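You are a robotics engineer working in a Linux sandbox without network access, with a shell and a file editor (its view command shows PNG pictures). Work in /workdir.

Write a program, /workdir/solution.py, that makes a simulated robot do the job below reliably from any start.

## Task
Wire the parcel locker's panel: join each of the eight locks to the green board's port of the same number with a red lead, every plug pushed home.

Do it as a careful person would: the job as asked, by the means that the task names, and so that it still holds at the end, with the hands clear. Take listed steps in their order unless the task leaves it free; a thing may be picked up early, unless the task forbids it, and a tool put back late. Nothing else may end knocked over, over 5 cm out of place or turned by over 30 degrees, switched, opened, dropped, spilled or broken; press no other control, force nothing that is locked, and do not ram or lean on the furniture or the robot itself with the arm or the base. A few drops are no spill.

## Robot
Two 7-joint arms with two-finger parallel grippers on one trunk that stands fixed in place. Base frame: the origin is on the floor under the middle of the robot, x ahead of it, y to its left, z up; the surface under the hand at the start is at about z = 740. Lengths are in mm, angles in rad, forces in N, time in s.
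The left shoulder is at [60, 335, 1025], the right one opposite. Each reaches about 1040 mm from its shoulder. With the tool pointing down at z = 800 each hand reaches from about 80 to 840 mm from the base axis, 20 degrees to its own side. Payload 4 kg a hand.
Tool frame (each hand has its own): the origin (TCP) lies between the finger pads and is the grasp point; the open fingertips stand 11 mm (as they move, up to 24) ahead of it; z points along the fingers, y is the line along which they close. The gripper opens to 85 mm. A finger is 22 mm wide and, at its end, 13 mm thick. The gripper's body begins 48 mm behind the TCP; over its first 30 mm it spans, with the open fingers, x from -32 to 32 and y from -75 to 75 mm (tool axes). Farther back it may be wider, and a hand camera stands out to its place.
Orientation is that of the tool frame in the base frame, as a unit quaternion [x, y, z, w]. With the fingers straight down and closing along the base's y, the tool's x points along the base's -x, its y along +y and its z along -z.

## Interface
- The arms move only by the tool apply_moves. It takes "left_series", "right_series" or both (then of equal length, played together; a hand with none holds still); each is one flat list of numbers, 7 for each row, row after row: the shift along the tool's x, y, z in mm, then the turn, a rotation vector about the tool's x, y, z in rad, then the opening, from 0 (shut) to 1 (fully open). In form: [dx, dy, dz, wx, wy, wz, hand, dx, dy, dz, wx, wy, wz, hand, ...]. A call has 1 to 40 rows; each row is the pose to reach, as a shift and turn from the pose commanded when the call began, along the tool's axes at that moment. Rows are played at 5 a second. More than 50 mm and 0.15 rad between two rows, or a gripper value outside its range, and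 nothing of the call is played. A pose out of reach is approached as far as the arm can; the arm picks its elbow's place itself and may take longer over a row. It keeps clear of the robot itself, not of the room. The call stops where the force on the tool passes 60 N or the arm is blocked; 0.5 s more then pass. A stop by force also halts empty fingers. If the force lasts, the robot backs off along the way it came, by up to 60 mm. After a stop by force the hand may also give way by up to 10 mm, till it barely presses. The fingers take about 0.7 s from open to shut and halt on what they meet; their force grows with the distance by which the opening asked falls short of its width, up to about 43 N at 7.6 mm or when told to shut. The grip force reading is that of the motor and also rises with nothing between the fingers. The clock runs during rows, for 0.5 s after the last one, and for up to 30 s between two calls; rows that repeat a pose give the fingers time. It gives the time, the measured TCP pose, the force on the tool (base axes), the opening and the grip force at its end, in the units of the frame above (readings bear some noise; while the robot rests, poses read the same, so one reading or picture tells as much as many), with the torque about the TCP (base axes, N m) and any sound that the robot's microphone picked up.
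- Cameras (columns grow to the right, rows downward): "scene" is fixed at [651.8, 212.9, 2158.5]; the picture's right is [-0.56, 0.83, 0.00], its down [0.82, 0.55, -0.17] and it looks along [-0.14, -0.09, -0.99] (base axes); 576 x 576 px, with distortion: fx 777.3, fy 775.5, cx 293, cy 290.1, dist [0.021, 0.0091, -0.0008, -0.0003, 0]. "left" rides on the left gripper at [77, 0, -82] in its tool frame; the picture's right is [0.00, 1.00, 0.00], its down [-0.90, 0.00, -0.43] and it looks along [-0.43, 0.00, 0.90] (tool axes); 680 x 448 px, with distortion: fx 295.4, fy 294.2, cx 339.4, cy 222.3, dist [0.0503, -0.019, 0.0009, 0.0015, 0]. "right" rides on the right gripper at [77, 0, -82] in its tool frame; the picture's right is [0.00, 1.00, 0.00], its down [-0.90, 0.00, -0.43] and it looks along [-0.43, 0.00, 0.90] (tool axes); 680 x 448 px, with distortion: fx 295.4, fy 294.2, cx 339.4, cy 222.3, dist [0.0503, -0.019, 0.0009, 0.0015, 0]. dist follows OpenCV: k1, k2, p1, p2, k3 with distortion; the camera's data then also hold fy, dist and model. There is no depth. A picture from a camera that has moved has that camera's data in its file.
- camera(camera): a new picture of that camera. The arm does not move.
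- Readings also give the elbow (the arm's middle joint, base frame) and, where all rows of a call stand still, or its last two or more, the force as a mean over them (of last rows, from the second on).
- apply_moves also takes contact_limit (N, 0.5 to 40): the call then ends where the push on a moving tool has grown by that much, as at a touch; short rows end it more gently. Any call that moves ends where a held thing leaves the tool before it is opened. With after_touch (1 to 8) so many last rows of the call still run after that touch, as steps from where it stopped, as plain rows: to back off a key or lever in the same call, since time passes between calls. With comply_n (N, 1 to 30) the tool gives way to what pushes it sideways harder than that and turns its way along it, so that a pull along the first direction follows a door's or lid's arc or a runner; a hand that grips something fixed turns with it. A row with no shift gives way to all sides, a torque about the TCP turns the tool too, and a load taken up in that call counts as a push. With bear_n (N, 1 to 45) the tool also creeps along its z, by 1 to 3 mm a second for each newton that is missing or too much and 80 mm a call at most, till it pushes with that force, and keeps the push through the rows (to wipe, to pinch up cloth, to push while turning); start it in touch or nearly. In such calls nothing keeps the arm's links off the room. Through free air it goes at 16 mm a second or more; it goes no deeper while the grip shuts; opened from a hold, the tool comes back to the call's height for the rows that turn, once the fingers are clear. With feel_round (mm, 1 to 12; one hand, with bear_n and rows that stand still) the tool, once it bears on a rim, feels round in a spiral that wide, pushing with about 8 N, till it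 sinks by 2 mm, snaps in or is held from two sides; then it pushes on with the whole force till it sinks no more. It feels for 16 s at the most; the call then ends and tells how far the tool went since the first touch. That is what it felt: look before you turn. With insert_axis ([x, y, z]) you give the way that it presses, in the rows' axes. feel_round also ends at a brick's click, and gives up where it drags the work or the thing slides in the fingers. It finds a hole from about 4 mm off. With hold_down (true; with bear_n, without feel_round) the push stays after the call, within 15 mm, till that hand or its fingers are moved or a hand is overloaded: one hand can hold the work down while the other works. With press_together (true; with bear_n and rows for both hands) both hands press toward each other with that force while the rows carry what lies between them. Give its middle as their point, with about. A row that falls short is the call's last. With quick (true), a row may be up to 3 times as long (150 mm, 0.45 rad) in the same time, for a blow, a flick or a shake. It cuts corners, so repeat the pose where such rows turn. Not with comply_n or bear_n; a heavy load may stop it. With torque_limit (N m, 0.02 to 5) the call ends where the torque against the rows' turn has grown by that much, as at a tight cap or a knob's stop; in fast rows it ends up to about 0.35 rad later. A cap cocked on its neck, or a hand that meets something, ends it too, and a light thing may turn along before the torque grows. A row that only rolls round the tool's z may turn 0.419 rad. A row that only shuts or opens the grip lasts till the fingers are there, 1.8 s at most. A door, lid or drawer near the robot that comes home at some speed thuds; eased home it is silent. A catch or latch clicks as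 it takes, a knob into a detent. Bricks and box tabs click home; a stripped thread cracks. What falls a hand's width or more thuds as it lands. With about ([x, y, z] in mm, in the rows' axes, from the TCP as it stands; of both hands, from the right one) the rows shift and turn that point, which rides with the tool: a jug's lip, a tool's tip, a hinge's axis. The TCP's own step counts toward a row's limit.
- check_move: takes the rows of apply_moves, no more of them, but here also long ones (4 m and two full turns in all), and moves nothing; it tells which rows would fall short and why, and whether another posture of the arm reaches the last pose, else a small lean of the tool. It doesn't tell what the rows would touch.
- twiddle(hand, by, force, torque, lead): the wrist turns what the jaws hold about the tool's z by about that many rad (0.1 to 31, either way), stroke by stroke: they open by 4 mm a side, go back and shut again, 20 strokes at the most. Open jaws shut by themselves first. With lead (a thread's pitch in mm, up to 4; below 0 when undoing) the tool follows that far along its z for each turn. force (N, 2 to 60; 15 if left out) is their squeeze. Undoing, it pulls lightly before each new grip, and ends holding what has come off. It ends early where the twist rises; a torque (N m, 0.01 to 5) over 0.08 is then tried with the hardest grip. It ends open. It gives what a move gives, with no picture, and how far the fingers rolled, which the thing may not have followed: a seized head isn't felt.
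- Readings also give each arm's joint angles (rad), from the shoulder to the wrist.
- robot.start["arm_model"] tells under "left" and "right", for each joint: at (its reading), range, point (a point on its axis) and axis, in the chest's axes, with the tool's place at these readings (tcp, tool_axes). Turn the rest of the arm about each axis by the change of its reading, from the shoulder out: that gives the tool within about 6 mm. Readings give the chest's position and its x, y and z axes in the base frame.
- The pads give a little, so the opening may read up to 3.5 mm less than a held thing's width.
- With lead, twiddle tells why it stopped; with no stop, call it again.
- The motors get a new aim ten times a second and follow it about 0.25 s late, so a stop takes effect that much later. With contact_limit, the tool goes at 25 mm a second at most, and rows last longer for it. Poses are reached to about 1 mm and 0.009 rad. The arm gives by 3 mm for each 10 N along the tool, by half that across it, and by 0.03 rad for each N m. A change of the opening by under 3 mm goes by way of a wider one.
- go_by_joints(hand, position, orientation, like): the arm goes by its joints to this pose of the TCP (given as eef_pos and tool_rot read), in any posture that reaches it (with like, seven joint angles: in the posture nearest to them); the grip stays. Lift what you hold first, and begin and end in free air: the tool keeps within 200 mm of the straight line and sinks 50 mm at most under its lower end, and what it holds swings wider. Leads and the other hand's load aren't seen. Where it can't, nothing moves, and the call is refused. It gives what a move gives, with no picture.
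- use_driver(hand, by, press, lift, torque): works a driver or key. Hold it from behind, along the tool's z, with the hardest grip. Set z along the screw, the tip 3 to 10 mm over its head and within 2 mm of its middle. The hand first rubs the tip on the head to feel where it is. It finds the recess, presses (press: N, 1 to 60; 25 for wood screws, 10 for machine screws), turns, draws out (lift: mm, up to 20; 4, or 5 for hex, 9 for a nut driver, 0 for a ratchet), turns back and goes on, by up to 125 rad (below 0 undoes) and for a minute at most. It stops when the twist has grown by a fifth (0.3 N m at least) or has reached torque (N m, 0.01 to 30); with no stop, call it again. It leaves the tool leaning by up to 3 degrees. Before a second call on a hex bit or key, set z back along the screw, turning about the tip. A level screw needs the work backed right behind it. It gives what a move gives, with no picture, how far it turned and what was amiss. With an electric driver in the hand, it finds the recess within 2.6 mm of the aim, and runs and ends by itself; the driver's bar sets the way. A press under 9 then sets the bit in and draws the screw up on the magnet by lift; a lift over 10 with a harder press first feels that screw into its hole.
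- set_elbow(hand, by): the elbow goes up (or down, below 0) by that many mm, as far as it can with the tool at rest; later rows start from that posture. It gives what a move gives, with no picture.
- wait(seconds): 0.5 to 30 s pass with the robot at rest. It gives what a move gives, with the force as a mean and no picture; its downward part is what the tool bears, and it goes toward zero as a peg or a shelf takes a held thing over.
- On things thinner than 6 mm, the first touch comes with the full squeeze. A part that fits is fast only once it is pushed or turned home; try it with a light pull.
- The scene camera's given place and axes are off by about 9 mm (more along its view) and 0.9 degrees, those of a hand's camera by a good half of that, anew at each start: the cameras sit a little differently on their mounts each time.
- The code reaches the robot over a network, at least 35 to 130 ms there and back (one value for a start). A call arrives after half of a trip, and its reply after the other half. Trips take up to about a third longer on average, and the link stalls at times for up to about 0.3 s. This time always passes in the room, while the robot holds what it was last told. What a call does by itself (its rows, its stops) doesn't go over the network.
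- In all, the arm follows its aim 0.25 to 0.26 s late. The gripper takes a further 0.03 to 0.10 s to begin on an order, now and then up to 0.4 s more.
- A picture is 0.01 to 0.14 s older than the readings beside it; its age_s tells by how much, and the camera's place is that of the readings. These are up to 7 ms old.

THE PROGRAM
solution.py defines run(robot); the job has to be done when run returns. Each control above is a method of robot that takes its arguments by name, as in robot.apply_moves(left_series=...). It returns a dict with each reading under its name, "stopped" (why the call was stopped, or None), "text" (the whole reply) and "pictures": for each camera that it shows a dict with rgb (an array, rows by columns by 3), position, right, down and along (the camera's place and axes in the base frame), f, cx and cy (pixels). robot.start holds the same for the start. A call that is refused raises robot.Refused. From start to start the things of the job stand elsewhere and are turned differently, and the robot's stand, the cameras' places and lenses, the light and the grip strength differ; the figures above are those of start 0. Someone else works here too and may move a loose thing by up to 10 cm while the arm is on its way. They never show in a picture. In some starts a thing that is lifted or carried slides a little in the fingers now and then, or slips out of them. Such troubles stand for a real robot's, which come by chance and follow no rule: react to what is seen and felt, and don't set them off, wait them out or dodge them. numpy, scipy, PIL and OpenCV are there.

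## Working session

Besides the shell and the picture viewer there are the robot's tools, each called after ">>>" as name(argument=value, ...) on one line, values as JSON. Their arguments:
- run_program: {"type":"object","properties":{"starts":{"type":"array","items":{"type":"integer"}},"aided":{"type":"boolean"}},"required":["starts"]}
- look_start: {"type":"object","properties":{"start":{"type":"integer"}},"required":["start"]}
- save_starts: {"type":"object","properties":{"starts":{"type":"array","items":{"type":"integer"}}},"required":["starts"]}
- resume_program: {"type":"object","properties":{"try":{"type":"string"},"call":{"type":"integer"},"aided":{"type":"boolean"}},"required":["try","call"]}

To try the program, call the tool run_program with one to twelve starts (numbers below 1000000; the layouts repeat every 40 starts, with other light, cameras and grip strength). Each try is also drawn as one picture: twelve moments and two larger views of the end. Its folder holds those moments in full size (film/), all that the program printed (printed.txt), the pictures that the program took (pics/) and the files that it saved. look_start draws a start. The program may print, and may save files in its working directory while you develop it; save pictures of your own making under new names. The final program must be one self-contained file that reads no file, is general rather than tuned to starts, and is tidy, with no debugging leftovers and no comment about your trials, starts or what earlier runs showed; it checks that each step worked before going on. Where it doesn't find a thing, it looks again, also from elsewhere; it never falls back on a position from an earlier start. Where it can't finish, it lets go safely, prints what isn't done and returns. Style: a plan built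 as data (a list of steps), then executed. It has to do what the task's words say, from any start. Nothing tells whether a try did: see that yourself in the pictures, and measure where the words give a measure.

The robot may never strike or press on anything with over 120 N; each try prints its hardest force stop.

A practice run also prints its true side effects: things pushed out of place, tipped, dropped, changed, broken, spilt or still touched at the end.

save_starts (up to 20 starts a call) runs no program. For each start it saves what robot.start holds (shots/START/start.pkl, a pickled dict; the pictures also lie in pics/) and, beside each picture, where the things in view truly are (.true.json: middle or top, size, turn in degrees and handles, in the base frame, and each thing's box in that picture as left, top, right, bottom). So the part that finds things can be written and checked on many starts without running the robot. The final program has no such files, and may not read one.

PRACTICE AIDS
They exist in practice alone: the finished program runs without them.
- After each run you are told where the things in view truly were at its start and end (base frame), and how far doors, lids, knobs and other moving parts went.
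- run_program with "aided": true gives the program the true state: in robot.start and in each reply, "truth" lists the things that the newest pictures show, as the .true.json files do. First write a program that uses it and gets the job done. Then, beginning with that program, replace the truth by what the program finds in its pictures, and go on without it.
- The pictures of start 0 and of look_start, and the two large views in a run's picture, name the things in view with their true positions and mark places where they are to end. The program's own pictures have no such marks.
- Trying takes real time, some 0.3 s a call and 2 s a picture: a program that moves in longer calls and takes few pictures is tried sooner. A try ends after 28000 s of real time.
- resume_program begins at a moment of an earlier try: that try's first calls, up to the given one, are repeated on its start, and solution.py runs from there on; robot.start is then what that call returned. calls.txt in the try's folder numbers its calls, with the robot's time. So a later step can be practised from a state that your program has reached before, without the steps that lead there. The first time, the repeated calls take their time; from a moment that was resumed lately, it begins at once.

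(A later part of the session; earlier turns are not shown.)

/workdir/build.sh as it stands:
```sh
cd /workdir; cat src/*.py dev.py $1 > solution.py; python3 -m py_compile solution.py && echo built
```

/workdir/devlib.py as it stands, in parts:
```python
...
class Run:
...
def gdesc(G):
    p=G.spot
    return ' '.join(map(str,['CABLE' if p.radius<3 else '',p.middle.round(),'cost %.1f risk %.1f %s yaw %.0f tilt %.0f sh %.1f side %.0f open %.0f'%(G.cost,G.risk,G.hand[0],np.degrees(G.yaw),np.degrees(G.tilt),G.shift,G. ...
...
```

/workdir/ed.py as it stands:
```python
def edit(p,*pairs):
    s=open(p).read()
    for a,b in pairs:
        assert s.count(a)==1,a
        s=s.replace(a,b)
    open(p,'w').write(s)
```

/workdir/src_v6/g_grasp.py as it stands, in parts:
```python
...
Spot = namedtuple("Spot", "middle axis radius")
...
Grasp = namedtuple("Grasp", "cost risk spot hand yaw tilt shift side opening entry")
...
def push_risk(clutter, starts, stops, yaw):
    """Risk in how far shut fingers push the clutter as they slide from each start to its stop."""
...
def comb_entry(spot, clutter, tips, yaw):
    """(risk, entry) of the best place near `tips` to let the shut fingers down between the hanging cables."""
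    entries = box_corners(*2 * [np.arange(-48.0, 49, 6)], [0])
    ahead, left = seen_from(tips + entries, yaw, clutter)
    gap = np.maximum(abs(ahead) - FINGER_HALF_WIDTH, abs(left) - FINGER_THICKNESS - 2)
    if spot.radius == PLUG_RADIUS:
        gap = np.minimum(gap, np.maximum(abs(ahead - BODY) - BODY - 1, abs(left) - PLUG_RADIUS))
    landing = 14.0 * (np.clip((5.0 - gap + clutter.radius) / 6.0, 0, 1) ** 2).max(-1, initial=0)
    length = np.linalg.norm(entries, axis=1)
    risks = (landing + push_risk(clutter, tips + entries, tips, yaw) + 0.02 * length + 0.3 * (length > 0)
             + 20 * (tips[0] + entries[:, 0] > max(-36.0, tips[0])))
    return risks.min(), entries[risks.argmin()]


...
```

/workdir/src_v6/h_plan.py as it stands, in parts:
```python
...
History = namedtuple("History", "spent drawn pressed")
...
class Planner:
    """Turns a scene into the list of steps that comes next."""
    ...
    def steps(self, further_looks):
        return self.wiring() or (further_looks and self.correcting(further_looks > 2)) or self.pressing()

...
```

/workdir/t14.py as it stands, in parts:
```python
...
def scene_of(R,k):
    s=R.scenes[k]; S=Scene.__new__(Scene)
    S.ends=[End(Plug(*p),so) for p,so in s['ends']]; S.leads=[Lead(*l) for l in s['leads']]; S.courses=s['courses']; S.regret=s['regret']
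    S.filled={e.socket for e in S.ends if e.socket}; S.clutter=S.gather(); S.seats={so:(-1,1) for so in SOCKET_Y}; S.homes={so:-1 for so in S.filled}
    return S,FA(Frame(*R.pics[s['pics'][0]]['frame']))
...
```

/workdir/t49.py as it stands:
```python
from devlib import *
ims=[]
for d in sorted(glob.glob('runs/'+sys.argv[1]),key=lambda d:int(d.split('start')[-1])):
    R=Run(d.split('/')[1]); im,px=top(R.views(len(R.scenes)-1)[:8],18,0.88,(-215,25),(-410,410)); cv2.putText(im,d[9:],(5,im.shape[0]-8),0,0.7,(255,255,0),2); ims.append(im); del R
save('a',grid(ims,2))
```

```bash
cd /workdir; python3 - <<'EOF'
from ed import edit
import inspect; print(inspect.getsource(edit))
EOF
cat > t54.py <<'EOF'
# scenes in which a combing grasp was chosen: what is chosen now
from devlib import *
from t14 import scene_of
for d in sorted(glob.glob('/workdir/runs/'+sys.argv[1])):
    if not glob.glob(d+'/log*.pkl'): continue
    run=d.split('/')[-1]
    if not any(l.startswith('TAKE') and l.rstrip().endswith(']') for l in open(d+'/dev.txt')): continue
    R=Run(run)
    for x in R.L:
        if x['kind']!='take': continue
        g=Grasp(*x['grasp']); g=g._replace(spot=Spot(*g.spot))
        if np.linalg.norm(g.entry)<=17: continue
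        k=x['scene']; S,A=scene_of(R,k); P=Planner(A,S,History([],[],[])); st=P.steps(False)
        print(run,k,'OLD',gdesc(g)); print('      NEW',gdesc(st[0][2]),st[5][1] if len(st)>5 else (st[3][1].round(),st[3][2].middle.round()))
EOF
cp src/g_grasp.py /tmp/g.py
python3 - <<'EOF'
s=open('/workdir/src/g_grasp.py').read()
old='''    risks = (landing + push_risk(clutter, tips + entries, tips, yaw) + 0.02 * length + 0.3 * (length > 0)
             + 20 * (tips[0] + entries[:, 0] > max(-36.0, tips[0])))
'''
new='''    towards_panel = (-entries[:, 0] - 8).clip(0)
    risks = (landing + push_risk(clutter, tips + entries, tips, yaw) + 0.06 * length + 0.2 * (length > 0)
             + (towards_panel / 8) ** 2 + 20 * (tips[0] + entries[:, 0] > max(-36.0, tips[0])))
'''
assert old in s
open('/workdir/src/g_grasp.py','w').write(s.replace(old,new))
EOF
time python3 t54.py '02[12]*'
```

```text
def edit(p,*pairs):
    s=open(p).read()
    for a,b in pairs:
        assert s.count(a)==1,a
        s=s.replace(a,b)
    open(p,'w').write(s)

021_start86 4 OLD  [-91. -79.   7.] cost 3.1 risk 2.4 r yaw 90 tilt 10 sh -5.0 side 0 open 25 [-24. -18.]
      NEW  [-91. -79.   7.] cost 4.2 risk 3.2 r yaw 78 tilt 10 sh -5.0 side 0 open 25 [0. 6.] ('port', 6)
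021_start86 8 OLD  [-57. -84.   7.] cost 11.7 risk 7.7 r yaw 35 tilt 6 sh -10.0 side 4 open 30 [-30.   0.]
      NEW  [-57. -84.   7.] cost 11.7 risk 7.6 r yaw 35 tilt 6 sh -10.0 side 4 open 30 [-12.  12.] ('port', 6)
021_start86 9 OLD CABLE [-109. -158.    8.] cost 14.7 risk 14.6 r yaw 3 tilt 6 sh 0.0 side 0 open 20 [-18.  18.]
      NEW CABLE [-109. -158.    8.] cost 15.6 risk 15.5 r yaw 3 tilt 6 sh 0.0 side 0 open 20 [-6. 24.] (array([-58.,  29.,   0.]), array([-95., -94.,   6.]))
021_start86 10 OLD CABLE [ -81. -144.    7.] cost 15.3 risk 15.3 r yaw 28 tilt 6 sh 0.0 side 0 open 16 [-24.  18.]
      NEW CABLE [-111. -153.   12.] cost 15.7 risk 15.4 r yaw 6 tilt 6 sh 0.0 side -2 open 20 [-6. 24.] (array([-59.,  27.,   0.]), array([-95., -96.,   6.]))
022_start127 15 OLD CABLE [-60.  32.   8.] cost 11.1 risk 10.0 l yaw -50 tilt 15 sh 0.0 side -2 open 12 [-48. -24.]
      NEW CABLE [-91.  69.  11.] cost 5.6 risk 5.4 l yaw -48 tilt 6 sh 0.0 side 0 open 16 [-18.  -6.] (array([-24.,  26.,   0.]), array([-65.,  25.,   6.]))
022_start127 16 OLD CABLE [-65.  87.   7.] cost 8.8 risk 6.9 l yaw -62 tilt 20 sh 0.0 side 0 open 12 [-48. -30.]
      NEW CABLE [-95. 143.   1.] cost 4.1 risk 3.9 l yaw -49 tilt 6 sh 0.0 side 0 open 16 [18. 24.] (array([-7., 34.,  0.]), array([-50.,  52.,   6.]))
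022_start127 18 OLD CABLE [-59.  70.   9.] cost 11.8 risk 10.6 l yaw -68 tilt 15 sh 0.0 side -2 open 12 [-42.   0.]
      NEW CABLE [-90. 158.   2.] cost 2.3 risk 2.1 l yaw -55 tilt 6 sh 0.0 side 0 open 16 [12. 12.] (array([-3., 35.,  0.]), array([-51.,  55.,   6.]))
022_start127 19 OLD CABLE [-64. 115.   8.] cost 19.8 risk 19.4 l yaw -42 tilt 6 sh 0.0 side 2 open 12 [-48. -24.]
      NEW CABLE [-121.  140.   13.] cost 12.5 risk 12.0 l yaw -24 tilt 6 sh 0.0 side -4 open 20 [0. 0.] (array([-32.,  14.,   0.]), array([-41.,  41.,   6.]))
022_start127 21 OLD CABLE [-62.  52.   7.] cost 5.1 risk 4.3 l yaw -53 tilt 15 sh 0.0 side 0 open 16 [-18. -12.]
      NEW CABLE [-70.  66.   8.] cost 6.6 risk 6.3 l yaw -62 tilt 10 sh 0.0 side 0 open 16 [-12. -24.] (array([-106.,   66.,    0.]), array([-139.,   48.,    6.]))
022_start127 23 OLD CABLE [-89.  95.   4.] cost 14.7 risk 14.3 l yaw -52 tilt 6 sh 0.0 side 2 open 12 [-24.  12.]
      NEW CABLE [-64.  55.   9.] cost 6.2 risk 5.3 l yaw -56 tilt 15 sh 0.0 side 0 open 16 [-12. -12.] (array([-35.,  -2.,   0.]), array([-73.,  -9.,   6.]))
022_start134 15 OLD  [ -81. -106.    7.] cost 2.8 risk 2.4 r yaw -37 tilt 10 sh -5.0 side 0 open 25 [-30.  30.]
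      NEW  [ -81. -106.    7.] cost 8.6 risk 6.1 r yaw -13 tilt 10 sh -5.0 side 0 open 30 [-18.  30.] ('port', 4)
022_start136 11 OLD  [ -82. -163.    7.] cost 2.7 risk 2.5 r yaw -28 tilt 10 sh -5.0 side 0 open 25 [ 0. 24.]
      NEW  [ -82. -163.    7.] cost 3.6 risk 3.4 r yaw -28 tilt 10 sh -5.0 side 0 open 25 [ 0. 24.] ('lock', 6)
022_start138 14 OLD  [-78. 174.   7.] cost 5.4 risk 5.1 l yaw -31 tilt 10 sh -5.0 side 0 open 25 [-42. -30.]
      NEW  [-78. 174.   7.] cost 7.4 risk 6.6 l yaw -43 tilt 10 sh -5.0 side 0 open 25 [18. 30.] ('port', 3)
022_start139 12 OLD  [ -62. -282.    7.] cost 3.9 risk 3.2 r yaw -13 tilt 10 sh -5.0 side 0 open 25 [12. 18.]
      NEW  [ -62. -282.    7.] cost 4.7 risk 4.0 r yaw -13 tilt 10 sh -5.0 side 0 open 25 [12. 18.] ('lock', 8)
022_start140 12 OLD  [-93. 159.   7.] cost 1.3 risk 1.1 l yaw -27 tilt 10 sh -5.0 side 0 open 25 [-18.  18.]
      NEW  [-93. 159.   7.] cost 2.7 risk 2.5 l yaw -27 tilt 10 sh -5.0 side 0 open 25 [-12.  24.] ('port', 2)
022_start141 13 OLD CABLE [ -91. -172.    2.] cost 1.8 risk 1.8 r yaw -28 tilt 6 sh 0.0 side 0 open 16 [ -6. -18.]
      NEW CABLE [ -91. -172.    2.] cost 2.5 risk 2.4 r yaw -28 tilt 6 sh 0.0 side 0 open 16 [ -6. -18.] (array([-35.,  -1.,   0.]), array([ -61., -220.,    6.]))
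022_start141 17 OLD  [-83. 288.   6.] cost 14.7 risk 14.0 l yaw 75 tilt 10 sh -5.0 side 0 open 30 [-24.   0.]
      NEW CABLE [-96. 243.   5.] cost 13.8 risk 13.5 l yaw 60 tilt 6 sh 0.0 side 0 open 16 [-12.   0.] (array([-56., -33.,   0.]), array([-151.,  255.,    6.]))
022_start141 18 OLD  [-64. 282.   8.] cost 10.1 risk 7.8 l yaw 62 tilt 20 sh -2.5 side 0 open 21 [-36. -12.]
      NEW CABLE [-84. 240.  10.] cost 17.6 risk 17.0 l yaw 62 tilt 6 sh 0.0 side -2 open 20 [-12.   6.] (array([-65.,  -3.,   0.]), array([-140.,  285.,    6.]))
022_start141 20 OLD  [-77. 286.   6.] cost 19.3 risk 16.3 l yaw 76 tilt 10 sh -2.5 side 0 open 30 [-18.   0.]
      NEW  [-77. 286.   6.] cost 6.9 risk 3.9 l yaw 76 tilt 10 sh -2.5 side 0 open 30 [-18.   0.] ('port', 1)
022_start141 27 OLD  [-57. 284.   7.] cost 21.6 risk 20.8 l yaw 42 tilt 10 sh -5.0 side 0 open 25 [-42.   0.]
      NEW  [-57. 284.   7.] cost 11.9 risk 10.7 l yaw 18 tilt 10 sh -2.5 side 0 open 30 [ 18. -24.] ('port', 1)
022_start141 28 OLD CABLE [-66. 250.  12.] cost 1.9 risk 1.7 l yaw 29 tilt 6 sh 0.0 side 0 open 12 [-18.  12.]
      NEW CABLE [-110.  234.    7.] cost 0.0 risk 0.0 l yaw 11 tilt 6 sh 0.0 side 0 open 16 [0. 0.] (array([-93., -18.,   0.]), array([-116.,  246.,    6.]))
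022_start144 18 OLD  [-55. 227.   7.] cost 4.7 risk 4.5 l yaw 31 tilt 10 sh -5.0 side 0 open 25 [ -6. -24.]
      NEW  [-55. 227.   7.] cost 5.6 risk 5.4 l yaw 31 tilt 10 sh -5.0 side 0 open 25 [ -6. -24.] ('port', 3)
022_start148 16 OLD  [-116. -102.    7.] cost 2.0 risk 1.3 r yaw -49 tilt 10 sh -2.5 side 0 open 25 [-42. -24.]
      NEW CABLE [-146.  -67.    5.] cost 0.1 risk 0.0 r yaw -49 tilt 6 sh 0.0 side 0 open 16 [0. 0.] (array([-42.,  49.,   0.]), array([-158.,  -53.,    6.]))
real	0m9.825s
user	0m6.099s
sys	0m3.699s
```

```bash
cd /workdir; python3 - <<'EOF'
from ed import edit
edit('src/g_grasp.py',('''    """(risk, entry) of the best place near `tips` to let the shut fingers down between the hanging cables."""
''','''    """(risk, entry) of the best place near `tips` to let the shut fingers down between the hanging cables.

    Combing towards the panel costs most, as it takes the plug along to where it is harder to reach.
    """
'''))
EOF
sh build.sh
```

```text
built
```

>>> run_program(starts=[167,178,181,184,166,188,172,177,164,189,161,165])

```text
start 167: the program ran to its end; ended at 1035 s after 714 calls; force stops 0; side effects: none; picture: runs/023_start167/film.png
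truly, at the start (base frame, mm): lock lead middle [473.0, 315.0, 743.0]; barrel plug middle [587.0, 343.0, 746.0], turned -88.0 degrees; barrel plug middle [589.0, 296.0, 746.0], turned -88.0 degrees; lock lead middle [467.0, 214.0, 743.0]; barrel plug middle [578.0, 253.0, 746.0], turned -82.0 degrees; barrel plug middle [584.0, 207.0, 746.0], turned -82.0 degrees; lock lead middle [462.0, 112.0, 744.0]; barrel plug middle [572.0, 161.0, 746.0], turned -72.0 degrees; barrel plug middle [576.0, 115.0, 746.0], turned -86.0 degrees; lock lead middle [477.0, 85.0, 747.0]; barrel plug middle [590.0, 51.0, 746.0], turned 76.0 degrees; barrel plug middle [552.0, 7.0, 747.0], turned 37.0 degrees; lock lead middle [389.0, -60.0, 743.0]; barrel plug middle [502.0, -29.0, 746.0], turned -87.0 degrees; barrel plug middle [505.0, -76.0, 746.0], turned -87.0 degrees; lock lead middle [461.0, -165.0, 743.0]
truly, at the end (base frame, mm): lock lead middle [530.0, 195.0, 768.0]; barrel plug middle [617.0, 341.0, 776.0], turned -89.0 degrees; barrel plug middle [616.0, 99.0, 776.0], turned -89.0 degrees; lock lead middle [518.0, 162.0, 761.0]; barrel plug middle [617.0, 279.0, 776.0], turned -90.0 degrees; barrel plug middle [617.0, 65.0, 776.0], turned -90.0 degrees; lock lead middle [514.0, 134.0, 759.0]; barrel plug middle [616.0, 217.0, 775.0], turned -91.0 degrees; barrel plug middle [617.0, 32.0, 776.0], turned -91.0 degrees; lock lead middle [517.0, 75.0, 762.0]; barrel plug middle [616.0, -3.0, 776.0], turned 91.0 degrees; barrel plug middle [616.0, 155.0, 776.0], turned 90.0 degrees; lock lead middle [508.0, -117.0, 760.0]; barrel plug middle [617.0, -37.0, 776.0], turned -90.0 degrees; barrel plug middle [617.0, -195.0, 776.0], turned -90.0 degrees; lock lead middle [511.0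, -162.0, 758.0]
All eight locks are wired.

start 178: the program ran to its end; ended at 1178 s after 800 calls; force stops 0; side effects: none; picture: runs/023_start178/film.png
truly, at the start (base frame, mm): lock lead middle [312.0, 381.0, 743.0]; barrel plug middle [427.0, 357.0, 746.0], turned -114.0 degrees; barrel plug middle [408.0, 314.0, 746.0], turned -114.0 degrees; lock lead middle [385.0, 185.0, 743.0]; barrel plug middle [478.0, 258.0, 746.0], turned -66.0 degrees; barrel plug middle [499.0, 215.0, 746.0], turned -63.0 degrees; lock lead middle [362.0, 164.0, 746.0]; barrel plug middle [485.0, 151.0, 747.0], turned -103.0 degrees; barrel plug middle [459.0, 109.0, 746.0], turned -102.0 degrees; lock lead middle [357.0, 0.0, 744.0]; barrel plug middle [462.0, 51.0, 746.0], turned -72.0 degrees; barrel plug middle [466.0, 30.0, 747.0], turned -66.0 degrees; lock lead middle [379.0, -38.0, 744.0]; barrel plug middle [500.0, -50.0, 746.0], turned -103.0 degrees; barrel plug middle [479.0, -87.0, 746.0], turned -103.0 degrees; lock lead middle [424.0, -149.0, 743.0]
truly, at the end (base frame, mm): lock lead middle [461.0, 124.0, 761.0]; barrel plug middle [567.0, 217.0, 776.0], turned -90.0 degrees; barrel plug middle [566.0, 31.0, 777.0], turned -90.0 degrees; lock lead middle [503.0, 200.0, 767.0]; barrel plug middle [567.0, 341.0, 776.0], turned -90.0 degrees; barrel plug middle [567.0, 99.0, 775.0], turned -90.0 degrees; lock lead middle [511.0, 161.0, 770.0]; barrel plug middle [566.0, 277.0, 776.0], turned 98.0 degrees; barrel plug middle [566.0, 66.0, 776.0], turned 86.0 degrees; lock lead middle [459.0, 83.0, 757.0]; barrel plug middle [567.0, 155.0, 776.0], turned -90.0 degrees; barrel plug middle [567.0, -3.0, 776.0], turned -91.0 degrees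; lock lead middle [459.0, -108.0, 757.0]; barrel plug middle [567.0, -37.0, 775.0], turned -90.0 degrees; barrel plug middle [567.0, -195.0, 776.0], turned -91.0 degrees; lock lead middle [463.0, -173.0, 759.0]
All eight locks are wired.

start 181: the program ran to its end; ended at 1040 s after 710 calls; force stops 0; side effects: none; picture: runs/023_start181/film.png
truly, at the start (base frame, mm): lock lead middle [318.0, 250.0, 743.0]; barrel plug middle [431.0, 277.0, 746.0], turned -87.0 degrees; barrel plug middle [435.0, 230.0, 747.0], turned -88.0 degrees; lock lead middle [400.0, 227.0, 744.0]; barrel plug middle [503.0, 268.0, 746.0], turned -84.0 degrees; barrel plug middle [523.0, 224.0, 746.0], turned -84.0 degrees; lock lead middle [474.0, 200.0, 744.0]; barrel plug middle [589.0, 175.0, 746.0], turned -114.0 degrees; barrel plug middle [570.0, 133.0, 746.0], turned -115.0 degrees; lock lead middle [467.0, 15.0, 743.0]; barrel plug middle [582.0, 42.0, 746.0], turned -88.0 degrees; barrel plug middle [583.0, -5.0, 746.0], turned -88.0 degrees; lock lead middle [389.0, -92.0, 743.0]; barrel plug middle [499.0, -50.0, 746.0], turned -81.0 degrees; barrel plug middle [506.0, -96.0, 746.0], turned -81.0 degrees; lock lead middle [394.0, -190.0, 745.0]
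truly, at the end (base frame, mm): lock lead middle [515.0, 173.0, 761.0]; barrel plug middle [617.0, 279.0, 776.0], turned -90.0 degrees; barrel plug middle [616.0, 65.0, 777.0], turned -91.0 degrees; lock lead middle [522.0, 218.0, 762.0]; barrel plug middle [616.0, 341.0, 776.0], turned -89.0 degrees; barrel plug middle [617.0, 99.0, 776.0], turned -90.0 degrees; lock lead middle [512.0, 137.0, 756.0]; barrel plug middle [617.0, 217.0, 775.0], turned -90.0 degrees; barrel plug middle [617.0, 32.0, 776.0], turned -92.0 degrees; lock lead middle [508.0, 78.0, 758.0]; barrel plug middle [617.0, 155.0, 776.0], turned -90.0 degrees; barrel plug middle [617.0, -3.0, 776.0], turned -91.0 degrees; lock lead middle [512.0, -151.0, 759.0]; barrel plug middle [617.0, -71.0, 776.0], turned -90.0 degrees; barrel plug middle [617.0, -256.0, 776.0], turned -91.0 degrees; lock lead middle [510.0, -125.0, 757.0]
All eight locks are wired.

start 184: the program ran to its end; ended at 917 s after 608 calls; force stops 0; side effects: none; picture: runs/023_start184/film.png
truly, at the start (base frame, mm): lock lead middle [394.0, 340.0, 743.0]; barrel plug middle [509.0, 315.0, 746.0], turned -114.0 degrees; barrel plug middle [490.0, 272.0, 746.0], turned -114.0 degrees; lock lead middle [523.0, 233.0, 743.0]; barrel plug middle [634.0, 277.0, 746.0], turned -83.0 degrees; barrel plug middle [639.0, 231.0, 746.0], turned -83.0 degrees; lock lead middle [449.0, 65.0, 744.0]; barrel plug middle [542.0, 146.0, 747.0], turned -56.0 degrees; barrel plug middle [554.0, 102.0, 749.0], turned -56.0 degrees; lock lead middle [516.0, 82.0, 744.0]; barrel plug middle [631.0, 54.0, 746.0], turned -117.0 degrees; barrel plug middle [609.0, 13.0, 746.0], turned -115.0 degrees; lock lead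 middle [446.0, -49.0, 743.0]; barrel plug middle [563.0, -58.0, 746.0], turned -106.0 degrees; barrel plug middle [550.0, -103.0, 746.0], turned -106.0 degrees; lock lead middle [427.0, -207.0, 743.0]
truly, at the end (base frame, mm): lock lead middle [567.0, 158.0, 758.0]; barrel plug middle [667.0, 278.0, 775.0], turned -89.0 degrees; barrel plug middle [667.0, 65.0, 776.0], turned -90.0 degrees; lock lead middle [590.0, 191.0, 771.0]; barrel plug middle [667.0, 341.0, 776.0], turned -89.0 degrees; barrel plug middle [666.0, 99.0, 776.0], turned -91.0 degrees; lock lead middle [589.0, 111.0, 767.0]; barrel plug middle [666.0, 217.0, 775.0], turned -88.0 degrees; barrel plug middle [667.0, 32.0, 776.0], turned -92.0 degrees; lock lead middle [583.0, 84.0, 763.0]; barrel plug middle [667.0, 154.0, 776.0], turned -88.0 degrees; barrel plug middle [667.0, -3.0, 776.0], turned -91.0 degrees; lock lead middle [558.0, -117.0, 758.0]; barrel plug middle [667.0, -37.0, 776.0], turned -90.0 degrees; barrel plug middle [667.0, -195.0, 776.0], turned -90.0 degrees; lock lead middle [561.0, -164.0, 758.0]
All eight locks are wired.

start 166: the program ran to its end; ended at 1279 s after 838 calls; force stops 0; side effects: none; picture: runs/023_start166/film.png
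truly, at the start (base frame, mm): lock lead middle [456.0, 306.0, 743.0]; barrel plug middle [553.0, 373.0, 746.0], turned -67.0 degrees; barrel plug middle [572.0, 329.0, 746.0], turned -67.0 degrees; lock lead middle [556.0, 286.0, 744.0]; barrel plug middle [674.0, 290.0, 746.0], turned -99.0 degrees; barrel plug middle [666.0, 243.0, 746.0], turned -100.0 degrees; lock lead middle [453.0, 137.0, 743.0]; barrel plug middle [562.0, 182.0, 746.0], turned -79.0 degrees; barrel plug middle [571.0, 136.0, 746.0], turned -79.0 degrees; lock lead middle [574.0, 81.0, 743.0]; barrel plug middle [685.0, 119.0, 746.0], turned -83.0 degrees; barrel plug middle [691.0, 73.0, 746.0], turned -83.0 degrees; lock lead middle [512.0, -82.0, 744.0]; barrel plug middle [606.0, -12.0, 746.0], turned -65.0 degrees; barrel plug middle [626.0, -55.0, 746.0], turned -64.0 degrees; lock lead middle [473.0, -118.0, 744.0]
truly, at the end (base frame, mm): lock lead middle [620.0, 269.0, 762.0]; barrel plug middle [717.0, 391.0, 776.0], turned -90.0 degrees; barrel plug middle [717.0, 149.0, 776.0], turned -90.0 degrees; lock lead middle [615.0, 224.0, 760.0]; barrel plug middle [717.0, 329.0, 776.0], turned -89.0 degrees; barrel plug middle [717.0, 115.0, 776.0], turned -89.0 degrees; lock lead middle [611.0, 175.0, 758.0]; barrel plug middle [717.0, 267.0, 776.0], turned -90.0 degrees; barrel plug middle [717.0, 81.0, 776.0], turned -90.0 degrees; lock lead middle [608.0, 127.0, 757.0]; barrel plug middle [717.0, 205.0, 776.0], turned -90.0 degrees; barrel plug middle [717.0, 47.0, 776.0], turned -90.0 degrees; lock lead middle [628.0, -89.0, 765.0]; barrel plug middle [717.0, 13.0, 776.0], turned -89.0 degrees; barrel plug middle [717.0, -145.0, 776.0], turned -90.0 degrees; lock lead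 middle [612.0, -121.0, 757.0]
All eight locks are wired.

start 188: the program ran to its end; ended at 896 s after 604 calls; force stops 0; side effects: none; picture: runs/023_start188/film.png
truly, at the start (base frame, mm): lock lead middle [369.0, 301.0, 742.0]; barrel plug middle [484.0, 328.0, 746.0], turned -88.0 degrees; barrel plug middle [485.0, 282.0, 746.0], turned -88.0 degrees; lock lead middle [412.0, 220.0, 743.0]; barrel plug middle [530.0, 216.0, 746.0], turned -103.0 degrees; barrel plug middle [519.0, 171.0, 746.0], turned -103.0 degrees; lock lead middle [505.0, 88.0, 743.0]; barrel plug middle [604.0, 131.0, 746.0], turned -61.0 degrees; barrel plug middle [627.0, 90.0, 746.0], turned -61.0 degrees; lock lead middle [447.0, 32.0, 744.0]; barrel plug middle [564.0, 62.0, 746.0], turned -85.0 degrees; barrel plug middle [559.0, 15.0, 746.0], turned -86.0 degrees; lock lead middle [417.0, -27.0, 744.0]; barrel plug middle [533.0, -30.0, 746.0], turned -102.0 degrees; barrel plug middle [526.0, -76.0, 746.0], turned -104.0 degrees; lock lead middle [426.0, -101.0, 743.0]
truly, at the end (base frame, mm): lock lead middle [565.0, 171.0, 762.0]; barrel plug middle [667.0, 279.0, 776.0], turned -90.0 degrees; barrel plug middle [667.0, 65.0, 776.0], turned -90.0 degrees; lock lead middle [570.0, 220.0, 758.0]; barrel plug middle [667.0, 341.0, 775.0], turned -90.0 degrees; barrel plug middle [667.0, 99.0, 775.0], turned -90.0 degrees; lock lead middle [564.0, 136.0, 757.0]; barrel plug middle [667.0, 217.0, 776.0], turned -90.0 degrees; barrel plug middle [667.0, 31.0, 776.0], turned -90.0 degrees; lock lead middle [558.0, 78.0, 759.0]; barrel plug middle [667.0, 155.0, 776.0], turned -90.0 degrees; barrel plug middle [667.0, -3.0, 776.0], turned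 -90.0 degrees; lock lead middle [558.0, -114.0, 760.0]; barrel plug middle [667.0, -37.0, 776.0], turned -90.0 degrees; barrel plug middle [667.0, -195.0, 776.0], turned -91.0 degrees; lock lead middle [561.0, -163.0, 758.0]
All eight locks are wired.

start 172: the program ran to its end; ended at 979 s after 686 calls; force stops 0; side effects: none; picture: runs/023_start172/film.png
truly, at the start (base frame, mm): lock lead middle [565.0, 223.0, 745.0]; barrel plug middle [650.0, 303.0, 746.0], turned -54.0 degrees; barrel plug middle [672.0, 272.0, 746.0], turned -54.0 degrees; lock lead middle [547.0, 201.0, 744.0]; barrel plug middle [663.0, 207.0, 747.0], turned -100.0 degrees; barrel plug middle [659.0, 163.0, 746.0], turned -95.0 degrees; lock lead middle [483.0, 77.0, 743.0]; barrel plug middle [600.0, 91.0, 746.0], turned -95.0 degrees; barrel plug middle [596.0, 44.0, 746.0], turned -95.0 degrees; lock lead middle [482.0, -44.0, 744.0]; barrel plug middle [596.0, -14.0, 746.0], turned -87.0 degrees; barrel plug middle [598.0, -61.0, 746.0], turned -88.0 degrees; lock lead middle [566.0, -70.0, 743.0]; barrel plug middle [683.0, -54.0, 746.0], turned -94.0 degrees; barrel plug middle [680.0, -101.0, 746.0], turned -94.0 degrees; lock lead middle [547.0, -166.0, 743.0]
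truly, at the end (base frame, mm): lock lead middle [620.0, 170.0, 760.0]; barrel plug middle [717.0, 291.0, 776.0], turned -90.0 degrees; barrel plug middle [717.0, 49.0, 776.0], turned -90.0 degrees; lock lead middle [615.0, 123.0, 758.0]; barrel plug middle [717.0, 229.0, 776.0], turned -90.0 degrees; barrel plug middle [717.0, 15.0, 776.0], turned -90.0 degrees; lock lead middle [611.0, 73.0, 757.0]; barrel plug middle [717.0, 167.0, 776.0], turned -90.0 degrees; barrel plug middle [717.0, -19.0, 776.0], turned -90.0 degrees; lock lead middle [608.0, 28.0, 760.0]; barrel plug middle [717.0, 105.0, 776.0], turned -90.0 degrees; barrel plug middle [717.0, -53.0, 776.0], turned -90.0 degrees; lock lead middle [608.0, -161.0, 757.0]; barrel plug middle [717.0, -87.0, 776.0], turned -90.0 degrees; barrel plug middle [717.0, -245.0, 775.0], turned -91.0 degrees; lock lead middle [611.0, -211.0, 759.0]
All eight locks are wired.

start 177: the program ran to its end; ended at 815 s after 556 calls; force stops 0; side effects: none; picture: runs/023_start177/film.png
truly, at the start (base frame, mm): lock lead middle [343.0, 262.0, 743.0]; barrel plug middle [461.0, 269.0, 746.0], turned -101.0 degrees; barrel plug middle [454.0, 223.0, 746.0], turned -98.0 degrees; lock lead middle [420.0, 294.0, 744.0]; barrel plug middle [543.0, 291.0, 746.0], turned -99.0 degrees; barrel plug middle [520.0, 244.0, 746.0], turned -102.0 degrees; lock lead middle [363.0, 148.0, 743.0]; barrel plug middle [478.0, 124.0, 746.0], turned -113.0 degrees; barrel plug middle [459.0, 81.0, 746.0], turned -114.0 degrees; lock lead middle [463.0, 143.0, 744.0]; barrel plug middle [581.0, 133.0, 746.0], turned -107.0 degrees; barrel plug middle [567.0, 88.0, 746.0], turned -107.0 degrees; lock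 lead middle [366.0, -29.0, 743.0]; barrel plug middle [472.0, 21.0, 746.0], turned -77.0 degrees; barrel plug middle [483.0, -25.0, 746.0], turned -77.0 degrees; lock lead middle [350.0, -140.0, 743.0]
truly, at the end (base frame, mm): lock lead middle [515.0, 174.0, 761.0]; barrel plug middle [617.0, 279.0, 776.0], turned -90.0 degrees; barrel plug middle [617.0, 65.0, 776.0], turned -90.0 degrees; lock lead middle [520.0, 220.0, 760.0]; barrel plug middle [617.0, 341.0, 776.0], turned -90.0 degrees; barrel plug middle [617.0, 99.0, 776.0], turned -90.0 degrees; lock lead middle [508.0, 76.0, 758.0]; barrel plug middle [617.0, 155.0, 776.0], turned -90.0 degrees; barrel plug middle [617.0, -3.0, 776.0], turned -90.0 degrees; lock lead middle [511.0, 124.0, 759.0]; barrel plug middle [617.0, 217.0, 776.0], turned -90.0 degrees; barrel plug middle [617.0, 31.0, 776.0], turned -90.0 degrees; lock lead middle [508.0, -118.0, 759.0]; barrel plug middle [617.0, -37.0, 775.0], turned -90.0 degrees; barrel plug middle [617.0, -195.0, 776.0], turned -90.0 degrees; lock lead middle [521.0, -248.0, 763.0]
All eight locks are wired.

start 164: the program ran to its end; ended at 944 s after 630 calls; force stops 0; side effects: none; picture: runs/023_start164/film.png
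truly, at the start (base frame, mm): lock lead middle [388.0, 383.0, 745.0]; barrel plug middle [486.0, 450.0, 746.0], turned -65.0 degrees; barrel plug middle [499.0, 410.0, 747.0], turned -63.0 degrees; lock lead middle [469.0, 409.0, 743.0]; barrel plug middle [585.0, 423.0, 746.0], turned -95.0 degrees; barrel plug middle [582.0, 376.0, 746.0], turned -94.0 degrees; lock lead middle [420.0, 281.0, 743.0]; barrel plug middle [530.0, 239.0, 746.0], turned -123.0 degrees; barrel plug middle [504.0, 199.0, 746.0], turned -123.0 degrees; lock lead middle [426.0, 142.0, 743.0]; barrel plug middle [542.0, 158.0, 746.0], turned -94.0 degrees; barrel plug middle [539.0, 111.0, 746.0], turned -94.0 degrees; lock lead middle [457.0, 46.0, 743.0]; barrel plug middle [574.0, 61.0, 746.0], turned -94.0 degrees; barrel plug middle [570.0, 14.0, 746.0], turned -94.0 degrees; lock lead middle [381.0, -31.0, 743.0]
truly, at the end (base frame, mm): lock lead middle [519.0, 317.0, 759.0]; barrel plug middle [617.0, 441.0, 775.0], turned -90.0 degrees; barrel plug middle [616.0, 199.0, 775.0], turned -89.0 degrees; lock lead middle [515.0, 274.0, 758.0]; barrel plug middle [616.0, 380.0, 776.0], turned -92.0 degrees; barrel plug middle [617.0, 165.0, 775.0], turned -90.0 degrees; lock lead middle [511.0, 224.0, 756.0]; barrel plug middle [617.0, 317.0, 775.0], turned -90.0 degrees; barrel plug middle [617.0, 131.0, 775.0], turned -90.0 degrees; lock lead middle [508.0, 175.0, 757.0]; barrel plug middle [617.0, 255.0, 776.0], turned -90.0 degrees; barrel plug middle [617.0, 97.0, 775.0], turned -90.0 degrees; lock lead middle [508.0, -14.0, 757.0]; barrel plug middle [617.0, 63.0, 776.0], turned -90.0 degrees; barrel plug middle [617.0, -95.0, 776.0], turned -90.0 degrees; lock lead middle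 [511.0, -65.0, 757.0]
All eight locks are wired.

start 189: the program ran to its end; ended at 1008 s after 709 calls; force stops 0; side effects: none; picture: runs/023_start189/film.png
truly, at the start (base frame, mm): lock lead middle [372.0, 439.0, 743.0]; barrel plug middle [488.0, 456.0, 746.0], turned -93.0 degrees; barrel plug middle [486.0, 410.0, 746.0], turned -94.0 degrees; lock lead middle [426.0, 400.0, 744.0]; barrel plug middle [537.0, 361.0, 746.0], turned -121.0 degrees; barrel plug middle [513.0, 321.0, 746.0], turned -121.0 degrees; lock lead middle [378.0, 248.0, 743.0]; barrel plug middle [496.0, 248.0, 746.0], turned -102.0 degrees; barrel plug middle [487.0, 202.0, 746.0], turned -102.0 degrees; lock lead middle [428.0, 124.0, 743.0]; barrel plug middle [544.0, 145.0, 746.0], turned -91.0 degrees; barrel plug middle [542.0, 98.0, 746.0], turned -91.0 degrees; lock lead middle [441.0, -4.0, 743.0]; barrel plug middle [544.0, 53.0, 746.0], turned -75.0 degrees; barrel plug middle [559.0, 7.0, 746.0], turned -72.0 degrees; lock lead middle [363.0, -29.0, 744.0]
truly, at the end (base frame, mm): lock lead middle [521.0, 321.0, 760.0]; barrel plug middle [617.0, 441.0, 776.0], turned -90.0 degrees; barrel plug middle [616.0, 200.0, 776.0], turned -92.0 degrees; lock lead middle [544.0, 253.0, 791.0]; barrel plug middle [617.0, 379.0, 776.0], turned -90.0 degrees; barrel plug middle [617.0, 165.0, 776.0], turned -90.0 degrees; lock lead middle [524.0, 206.0, 760.0]; barrel plug middle [617.0, 317.0, 776.0], turned -89.0 degrees; barrel plug middle [617.0, 131.0, 776.0], turned -90.0 degrees; lock lead middle [510.0, 167.0, 757.0]; barrel plug middle [617.0, 255.0, 776.0], turned -89.0 degrees; barrel plug middle [617.0, 97.0, 776.0], turned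 -90.0 degrees; lock lead middle [517.0, -41.0, 760.0]; barrel plug middle [617.0, 63.0, 776.0], turned -90.0 degrees; barrel plug middle [617.0, -95.0, 776.0], turned -90.0 degrees; lock lead middle [532.0, -104.0, 766.0]
All eight locks are wired.

start 161: the program ran to its end; ended at 958 s after 635 calls; force stops 0; side effects: none; picture: runs/023_start161/film.png
truly, at the start (base frame, mm): lock lead middle [559.0, 354.0, 743.0]; barrel plug middle [677.0, 353.0, 746.0], turned -102.0 degrees; barrel plug middle [667.0, 307.0, 746.0], turned -102.0 degrees; lock lead middle [465.0, 188.0, 743.0]; barrel plug middle [563.0, 254.0, 746.0], turned -68.0 degrees; barrel plug middle [581.0, 210.0, 746.0], turned -68.0 degrees; lock lead middle [427.0, 49.0, 743.0]; barrel plug middle [540.0, 82.0, 746.0], turned -85.0 degrees; barrel plug middle [544.0, 36.0, 746.0], turned -85.0 degrees; lock lead middle [506.0, 107.0, 744.0]; barrel plug middle [621.0, 128.0, 746.0], turned -94.0 degrees; barrel plug middle [618.0, 81.0, 746.0], turned -94.0 degrees; lock lead middle [560.0, -8.0, 743.0]; barrel plug middle [678.0, -17.0, 746.0], turned -109.0 degrees; barrel plug middle [663.0, -61.0, 746.0], turned -109.0 degrees; lock lead middle [569.0, -179.0, 743.0]
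truly, at the end (base frame, mm): lock lead middle [620.0, 220.0, 760.0]; barrel plug middle [717.0, 341.0, 776.0], turned -90.0 degrees; barrel plug middle [717.0, 99.0, 776.0], turned -90.0 degrees; lock lead middle [615.0, 171.0, 759.0]; barrel plug middle [717.0, 279.0, 776.0], turned -90.0 degrees; barrel plug middle [717.0, 65.0, 776.0], turned -90.0 degrees; lock lead middle [610.0, 87.0, 759.0]; barrel plug middle [717.0, 155.0, 776.0], turned -90.0 degrees; barrel plug middle [717.0, -3.0, 776.0], turned -90.0 degrees; lock lead middle [612.0, 117.0, 758.0]; barrel plug middle [717.0, 217.0, 776.0], turned -90.0 degrees; barrel plug middle [717.0, 31.0, 776.0], turned -90.0 degrees; lock lead middle [608.0, -121.0, 758.0]; barrel plug middle [717.0, -37.0, 776.0], turned -90.0 degrees; barrel plug middle [717.0, -195.0, 776.0], turned -90.0 degrees; lock lead middle [611.0, -163.0, 758.0]
All eight locks are wired.

start 165: the program ran to its end; ended at 887 s after 604 calls; force stops 0; side effects: none; picture: runs/023_start165/film.png
truly, at the start (base frame, mm): lock lead middle [395.0, 234.0, 743.0]; barrel plug middle [506.0, 272.0, 746.0], turned -83.0 degrees; barrel plug middle [512.0, 225.0, 746.0], turned -83.0 degrees; lock lead middle [365.0, 99.0, 743.0]; barrel plug middle [476.0, 138.0, 746.0], turned -82.0 degrees; barrel plug middle [482.0, 92.0, 746.0], turned -82.0 degrees; lock lead middle [339.0, 16.0, 743.0]; barrel plug middle [449.0, 57.0, 746.0], turned -82.0 degrees; barrel plug middle [456.0, 10.0, 746.0], turned -82.0 degrees; lock lead middle [405.0, -48.0, 743.0]; barrel plug middle [515.0, -19.0, 746.0], turned -95.0 degrees; barrel plug middle [524.0, -65.0, 746.0], turned -88.0 degrees; lock lead middle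 [388.0, -88.0, 744.0]; barrel plug middle [493.0, -139.0, 746.0], turned -122.0 degrees; barrel plug middle [480.0, -155.0, 746.0], turned -116.0 degrees; lock lead middle [314.0, -262.0, 743.0]
truly, at the end (base frame, mm): lock lead middle [470.0, 119.0, 762.0]; barrel plug middle [567.0, 241.0, 776.0], turned -89.0 degrees; barrel plug middle [567.0, -1.0, 776.0], turned -90.0 degrees; lock lead middle [465.0, 73.0, 760.0]; barrel plug middle [567.0, 179.0, 776.0], turned -90.0 degrees; barrel plug middle [567.0, -35.0, 776.0], turned -90.0 degrees; lock lead middle [461.0, 24.0, 758.0]; barrel plug middle [567.0, 117.0, 776.0], turned -90.0 degrees; barrel plug middle [567.0, -69.0, 776.0], turned -90.0 degrees; lock lead middle [458.0, -25.0, 758.0]; barrel plug middle [567.0, 55.0, 776.0], turned -90.0 degrees; barrel plug middle [567.0, -103.0, 776.0], turned -90.0 degrees; lock lead middle [458.0, -217.0, 759.0]; barrel plug middle [567.0, -137.0, 776.0], turned -90.0 degrees; barrel plug middle [567.0, -295.0, 776.0], turned -90.0 degrees; lock lead middle [462.0, -263.0, 760.0]
All eight locks are wired.
```

```bash
cd /workdir; python3 odd.py '023_start*'; python3 t49.py '023_start*'
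```

```text
== 023_start161 21 scenes  END real 1704 All eight locks are wired.
  S9 cable(-186,98,3|77) r0.0 l
  S10 (-159,111,7|65) r1.7 l !another cable lies over the plug
  S11 cable(-188,65,3|61) r0.0 l
  S18 cable(-185,-247,4|66) r0.0 r
== 023_start164 21 scenes  END real 1759 All eight locks are wired.
  S15 (-44,270,7|16) r0.9 l !a finger landed on something
  S16 cable(-203,299,6|-44) r0.0 l
  S17 cable(-132,281,16|-26) r0.0 l
  S19 (-14,119,36|0) r0.0 l PRESSport1
== 023_start165 20 scenes  END real 1584 All eight locks are wired.
  S7 cable(-184,-152,2|-29) r0.0 r
  S8 cable(-229,-114,2|-69) r0.0 r
  S10 cable(-178,13,2|-23) r1.0 l
== 023_start166 29 scenes  END real 2397 All eight locks are wired.
  S10 cable(-230,-199,2|85) r0.0 r
  S12 cable(-181,247,2|-40) r0.0 l
  S13 cable(-188,269,5|-26) r0.0 l
  S15 cable(-186,-133,8|-39) r0.0 r
  S18 cable(-174,-83,8|-13) r0.0 r
  S19 cable(-192,-62,3|-21) r0.0 r
  S20 cable(-182,-37,9|23) r0.0 r
  S21 (-80,-2,7|29) r18.0 r !another cable lies over the plug
  S22 (-81,-2,8|18) r8.6 r !another cable lies over the plug
  S23 cable(-134,-19,8|44) r9.0 r
  S26 P5-L5:60/60 (-14,-299,36|0) r0.0 r PRESSlock7
  S27 P5-L5:60/60 (-14,-237,36|0) r0.0 r PRESSlock6
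== 023_start167 24 scenes  END real 2037 All eight locks are wired.
  S10 cable(-72,56,7|-42) r0.3 l
  S12 (-55,18,6|-52) r7.1 l !another cable lies over the plug
  S13 (-52,42,6|-49) r9.3 l>L4
  S14 cable(-83,163,14|17) r4.4 l !the fingers did not get just what they went 
  S15 cable(-101,147,16|26) r0.7 l
  S18 cable(-92,152,8|28) r1.6 l
  S21 (-14,237,36|0) r0.0 l PRESSlock3
  S22 (-14,85,36|0) r0.0 l PRESSport2
== 023_start172 23 scenes  END real 1884 All eight locks are wired.
  S15 (-122,-90,7|-64) r1.0 r !another cable lies over the plug
  S16 cable(-155,-17,6|-72) r0.0 r
  S18 (-14,299,36|0) r0.0 l PRESSlock2
  S19 (-14,-175,36|0) r0.0 r PRESSlock5
  S20 (-14,-85,36|0) r0.0 r PRESSport7
  S21 (-14,-17,36|0) r0.0 r PRESSport5
== 023_start177 18 scenes  END real 1493 All eight locks are wired.
  S15 cable(-177,195,2|60) r3.7 l
== 023_start178 28 scenes  END real 2086 All eight locks are wired.
  S11 cable(-169,-20,2|-52) r0.0 r
  S14 L4-13:13/4 L3-14:19/2 P2-15:41/2 cable(-165,-4,6|-50) r0.0 r
  S16 L4-14:13/4 L2-L3:41/4 (-158,24,6|-76) r0.0 l>P4
  S17 (-14,175,36|0) r0.0 l PRESSlock4
  S18 (-14,-175,36|0) r0.0 r PRESSlock5
  S20 (-14,85,36|0) r0.0 l UNPLUGport2
  S22 (-14,237,36|0) r0.0 l UNPLUGlock3
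  S26 P2-L2:60/60 P1-L1:60/60 (-14,119,36|0) r0.0 l PRESSport1
== 023_start181 24 scenes  END real 1956 All eight locks are wired.
  S12 (-117,243,7|62) r7.2 l !a finger landed on something
  S13 cable(-149,189,4|42) r9.0 l
  S14 cable(-217,232,14|-91) r0.0 l
  S17 cable(-200,235,6|-83) r0.0 l
  S18 cable(-202,254,2|-74) r0.0 l
  S20 cable(-66,-206,5|-12) r0.9 r
  S22 (-14,237,36|0) r0.0 l PRESSlock3
== 023_start184 20 scenes  END real 1707 All eight locks are wired.
  S15 cable(-121,165,26|67) r0.0 l
  S16 L3-15:60/60 cable(-74,201,7|34) r0.0 l
  S17 L3-15:60/60 cable(-91,198,7|39) r0.7 l
== 023_start188 20 scenes  END real 1607 All eight locks are wired.
  S15 cable(-136,-1,14|-48) r0.0 l
  S16 cable(-143,19,14|-56) r0.0 l
  S18 (-14,119,36|0) r0.0 l PRESSport1
== 023_start189 24 scenes  END real 1865 All eight locks are wired.
  S13 cable(-206,224,2|-50) r0.1 l
  S15 P2-L2:60/60 cable(-149,-230,9|-61) r9.0 r
  S16 P2-L2:60/60 cable(-193,-210,8|-141) r9.0 r !the fingers did not get just what they went 
  S17 P2-L2:60/60 cable(-202,-186,11|-103) r2.5 r
  S20 P8-L8:60/60 P2-L2:60/60 (-14,299,36|0) r0.0 l PRESSlock2
  S21 P8-L8:60/60 P2-L2:60/60 (-14,237,36|0) r0.0 l PRESSlock3
  S22 P8-L8:60/60 P2-L2:60/60 (-14,-85,36|0) r0.0 r PRESSport7
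```

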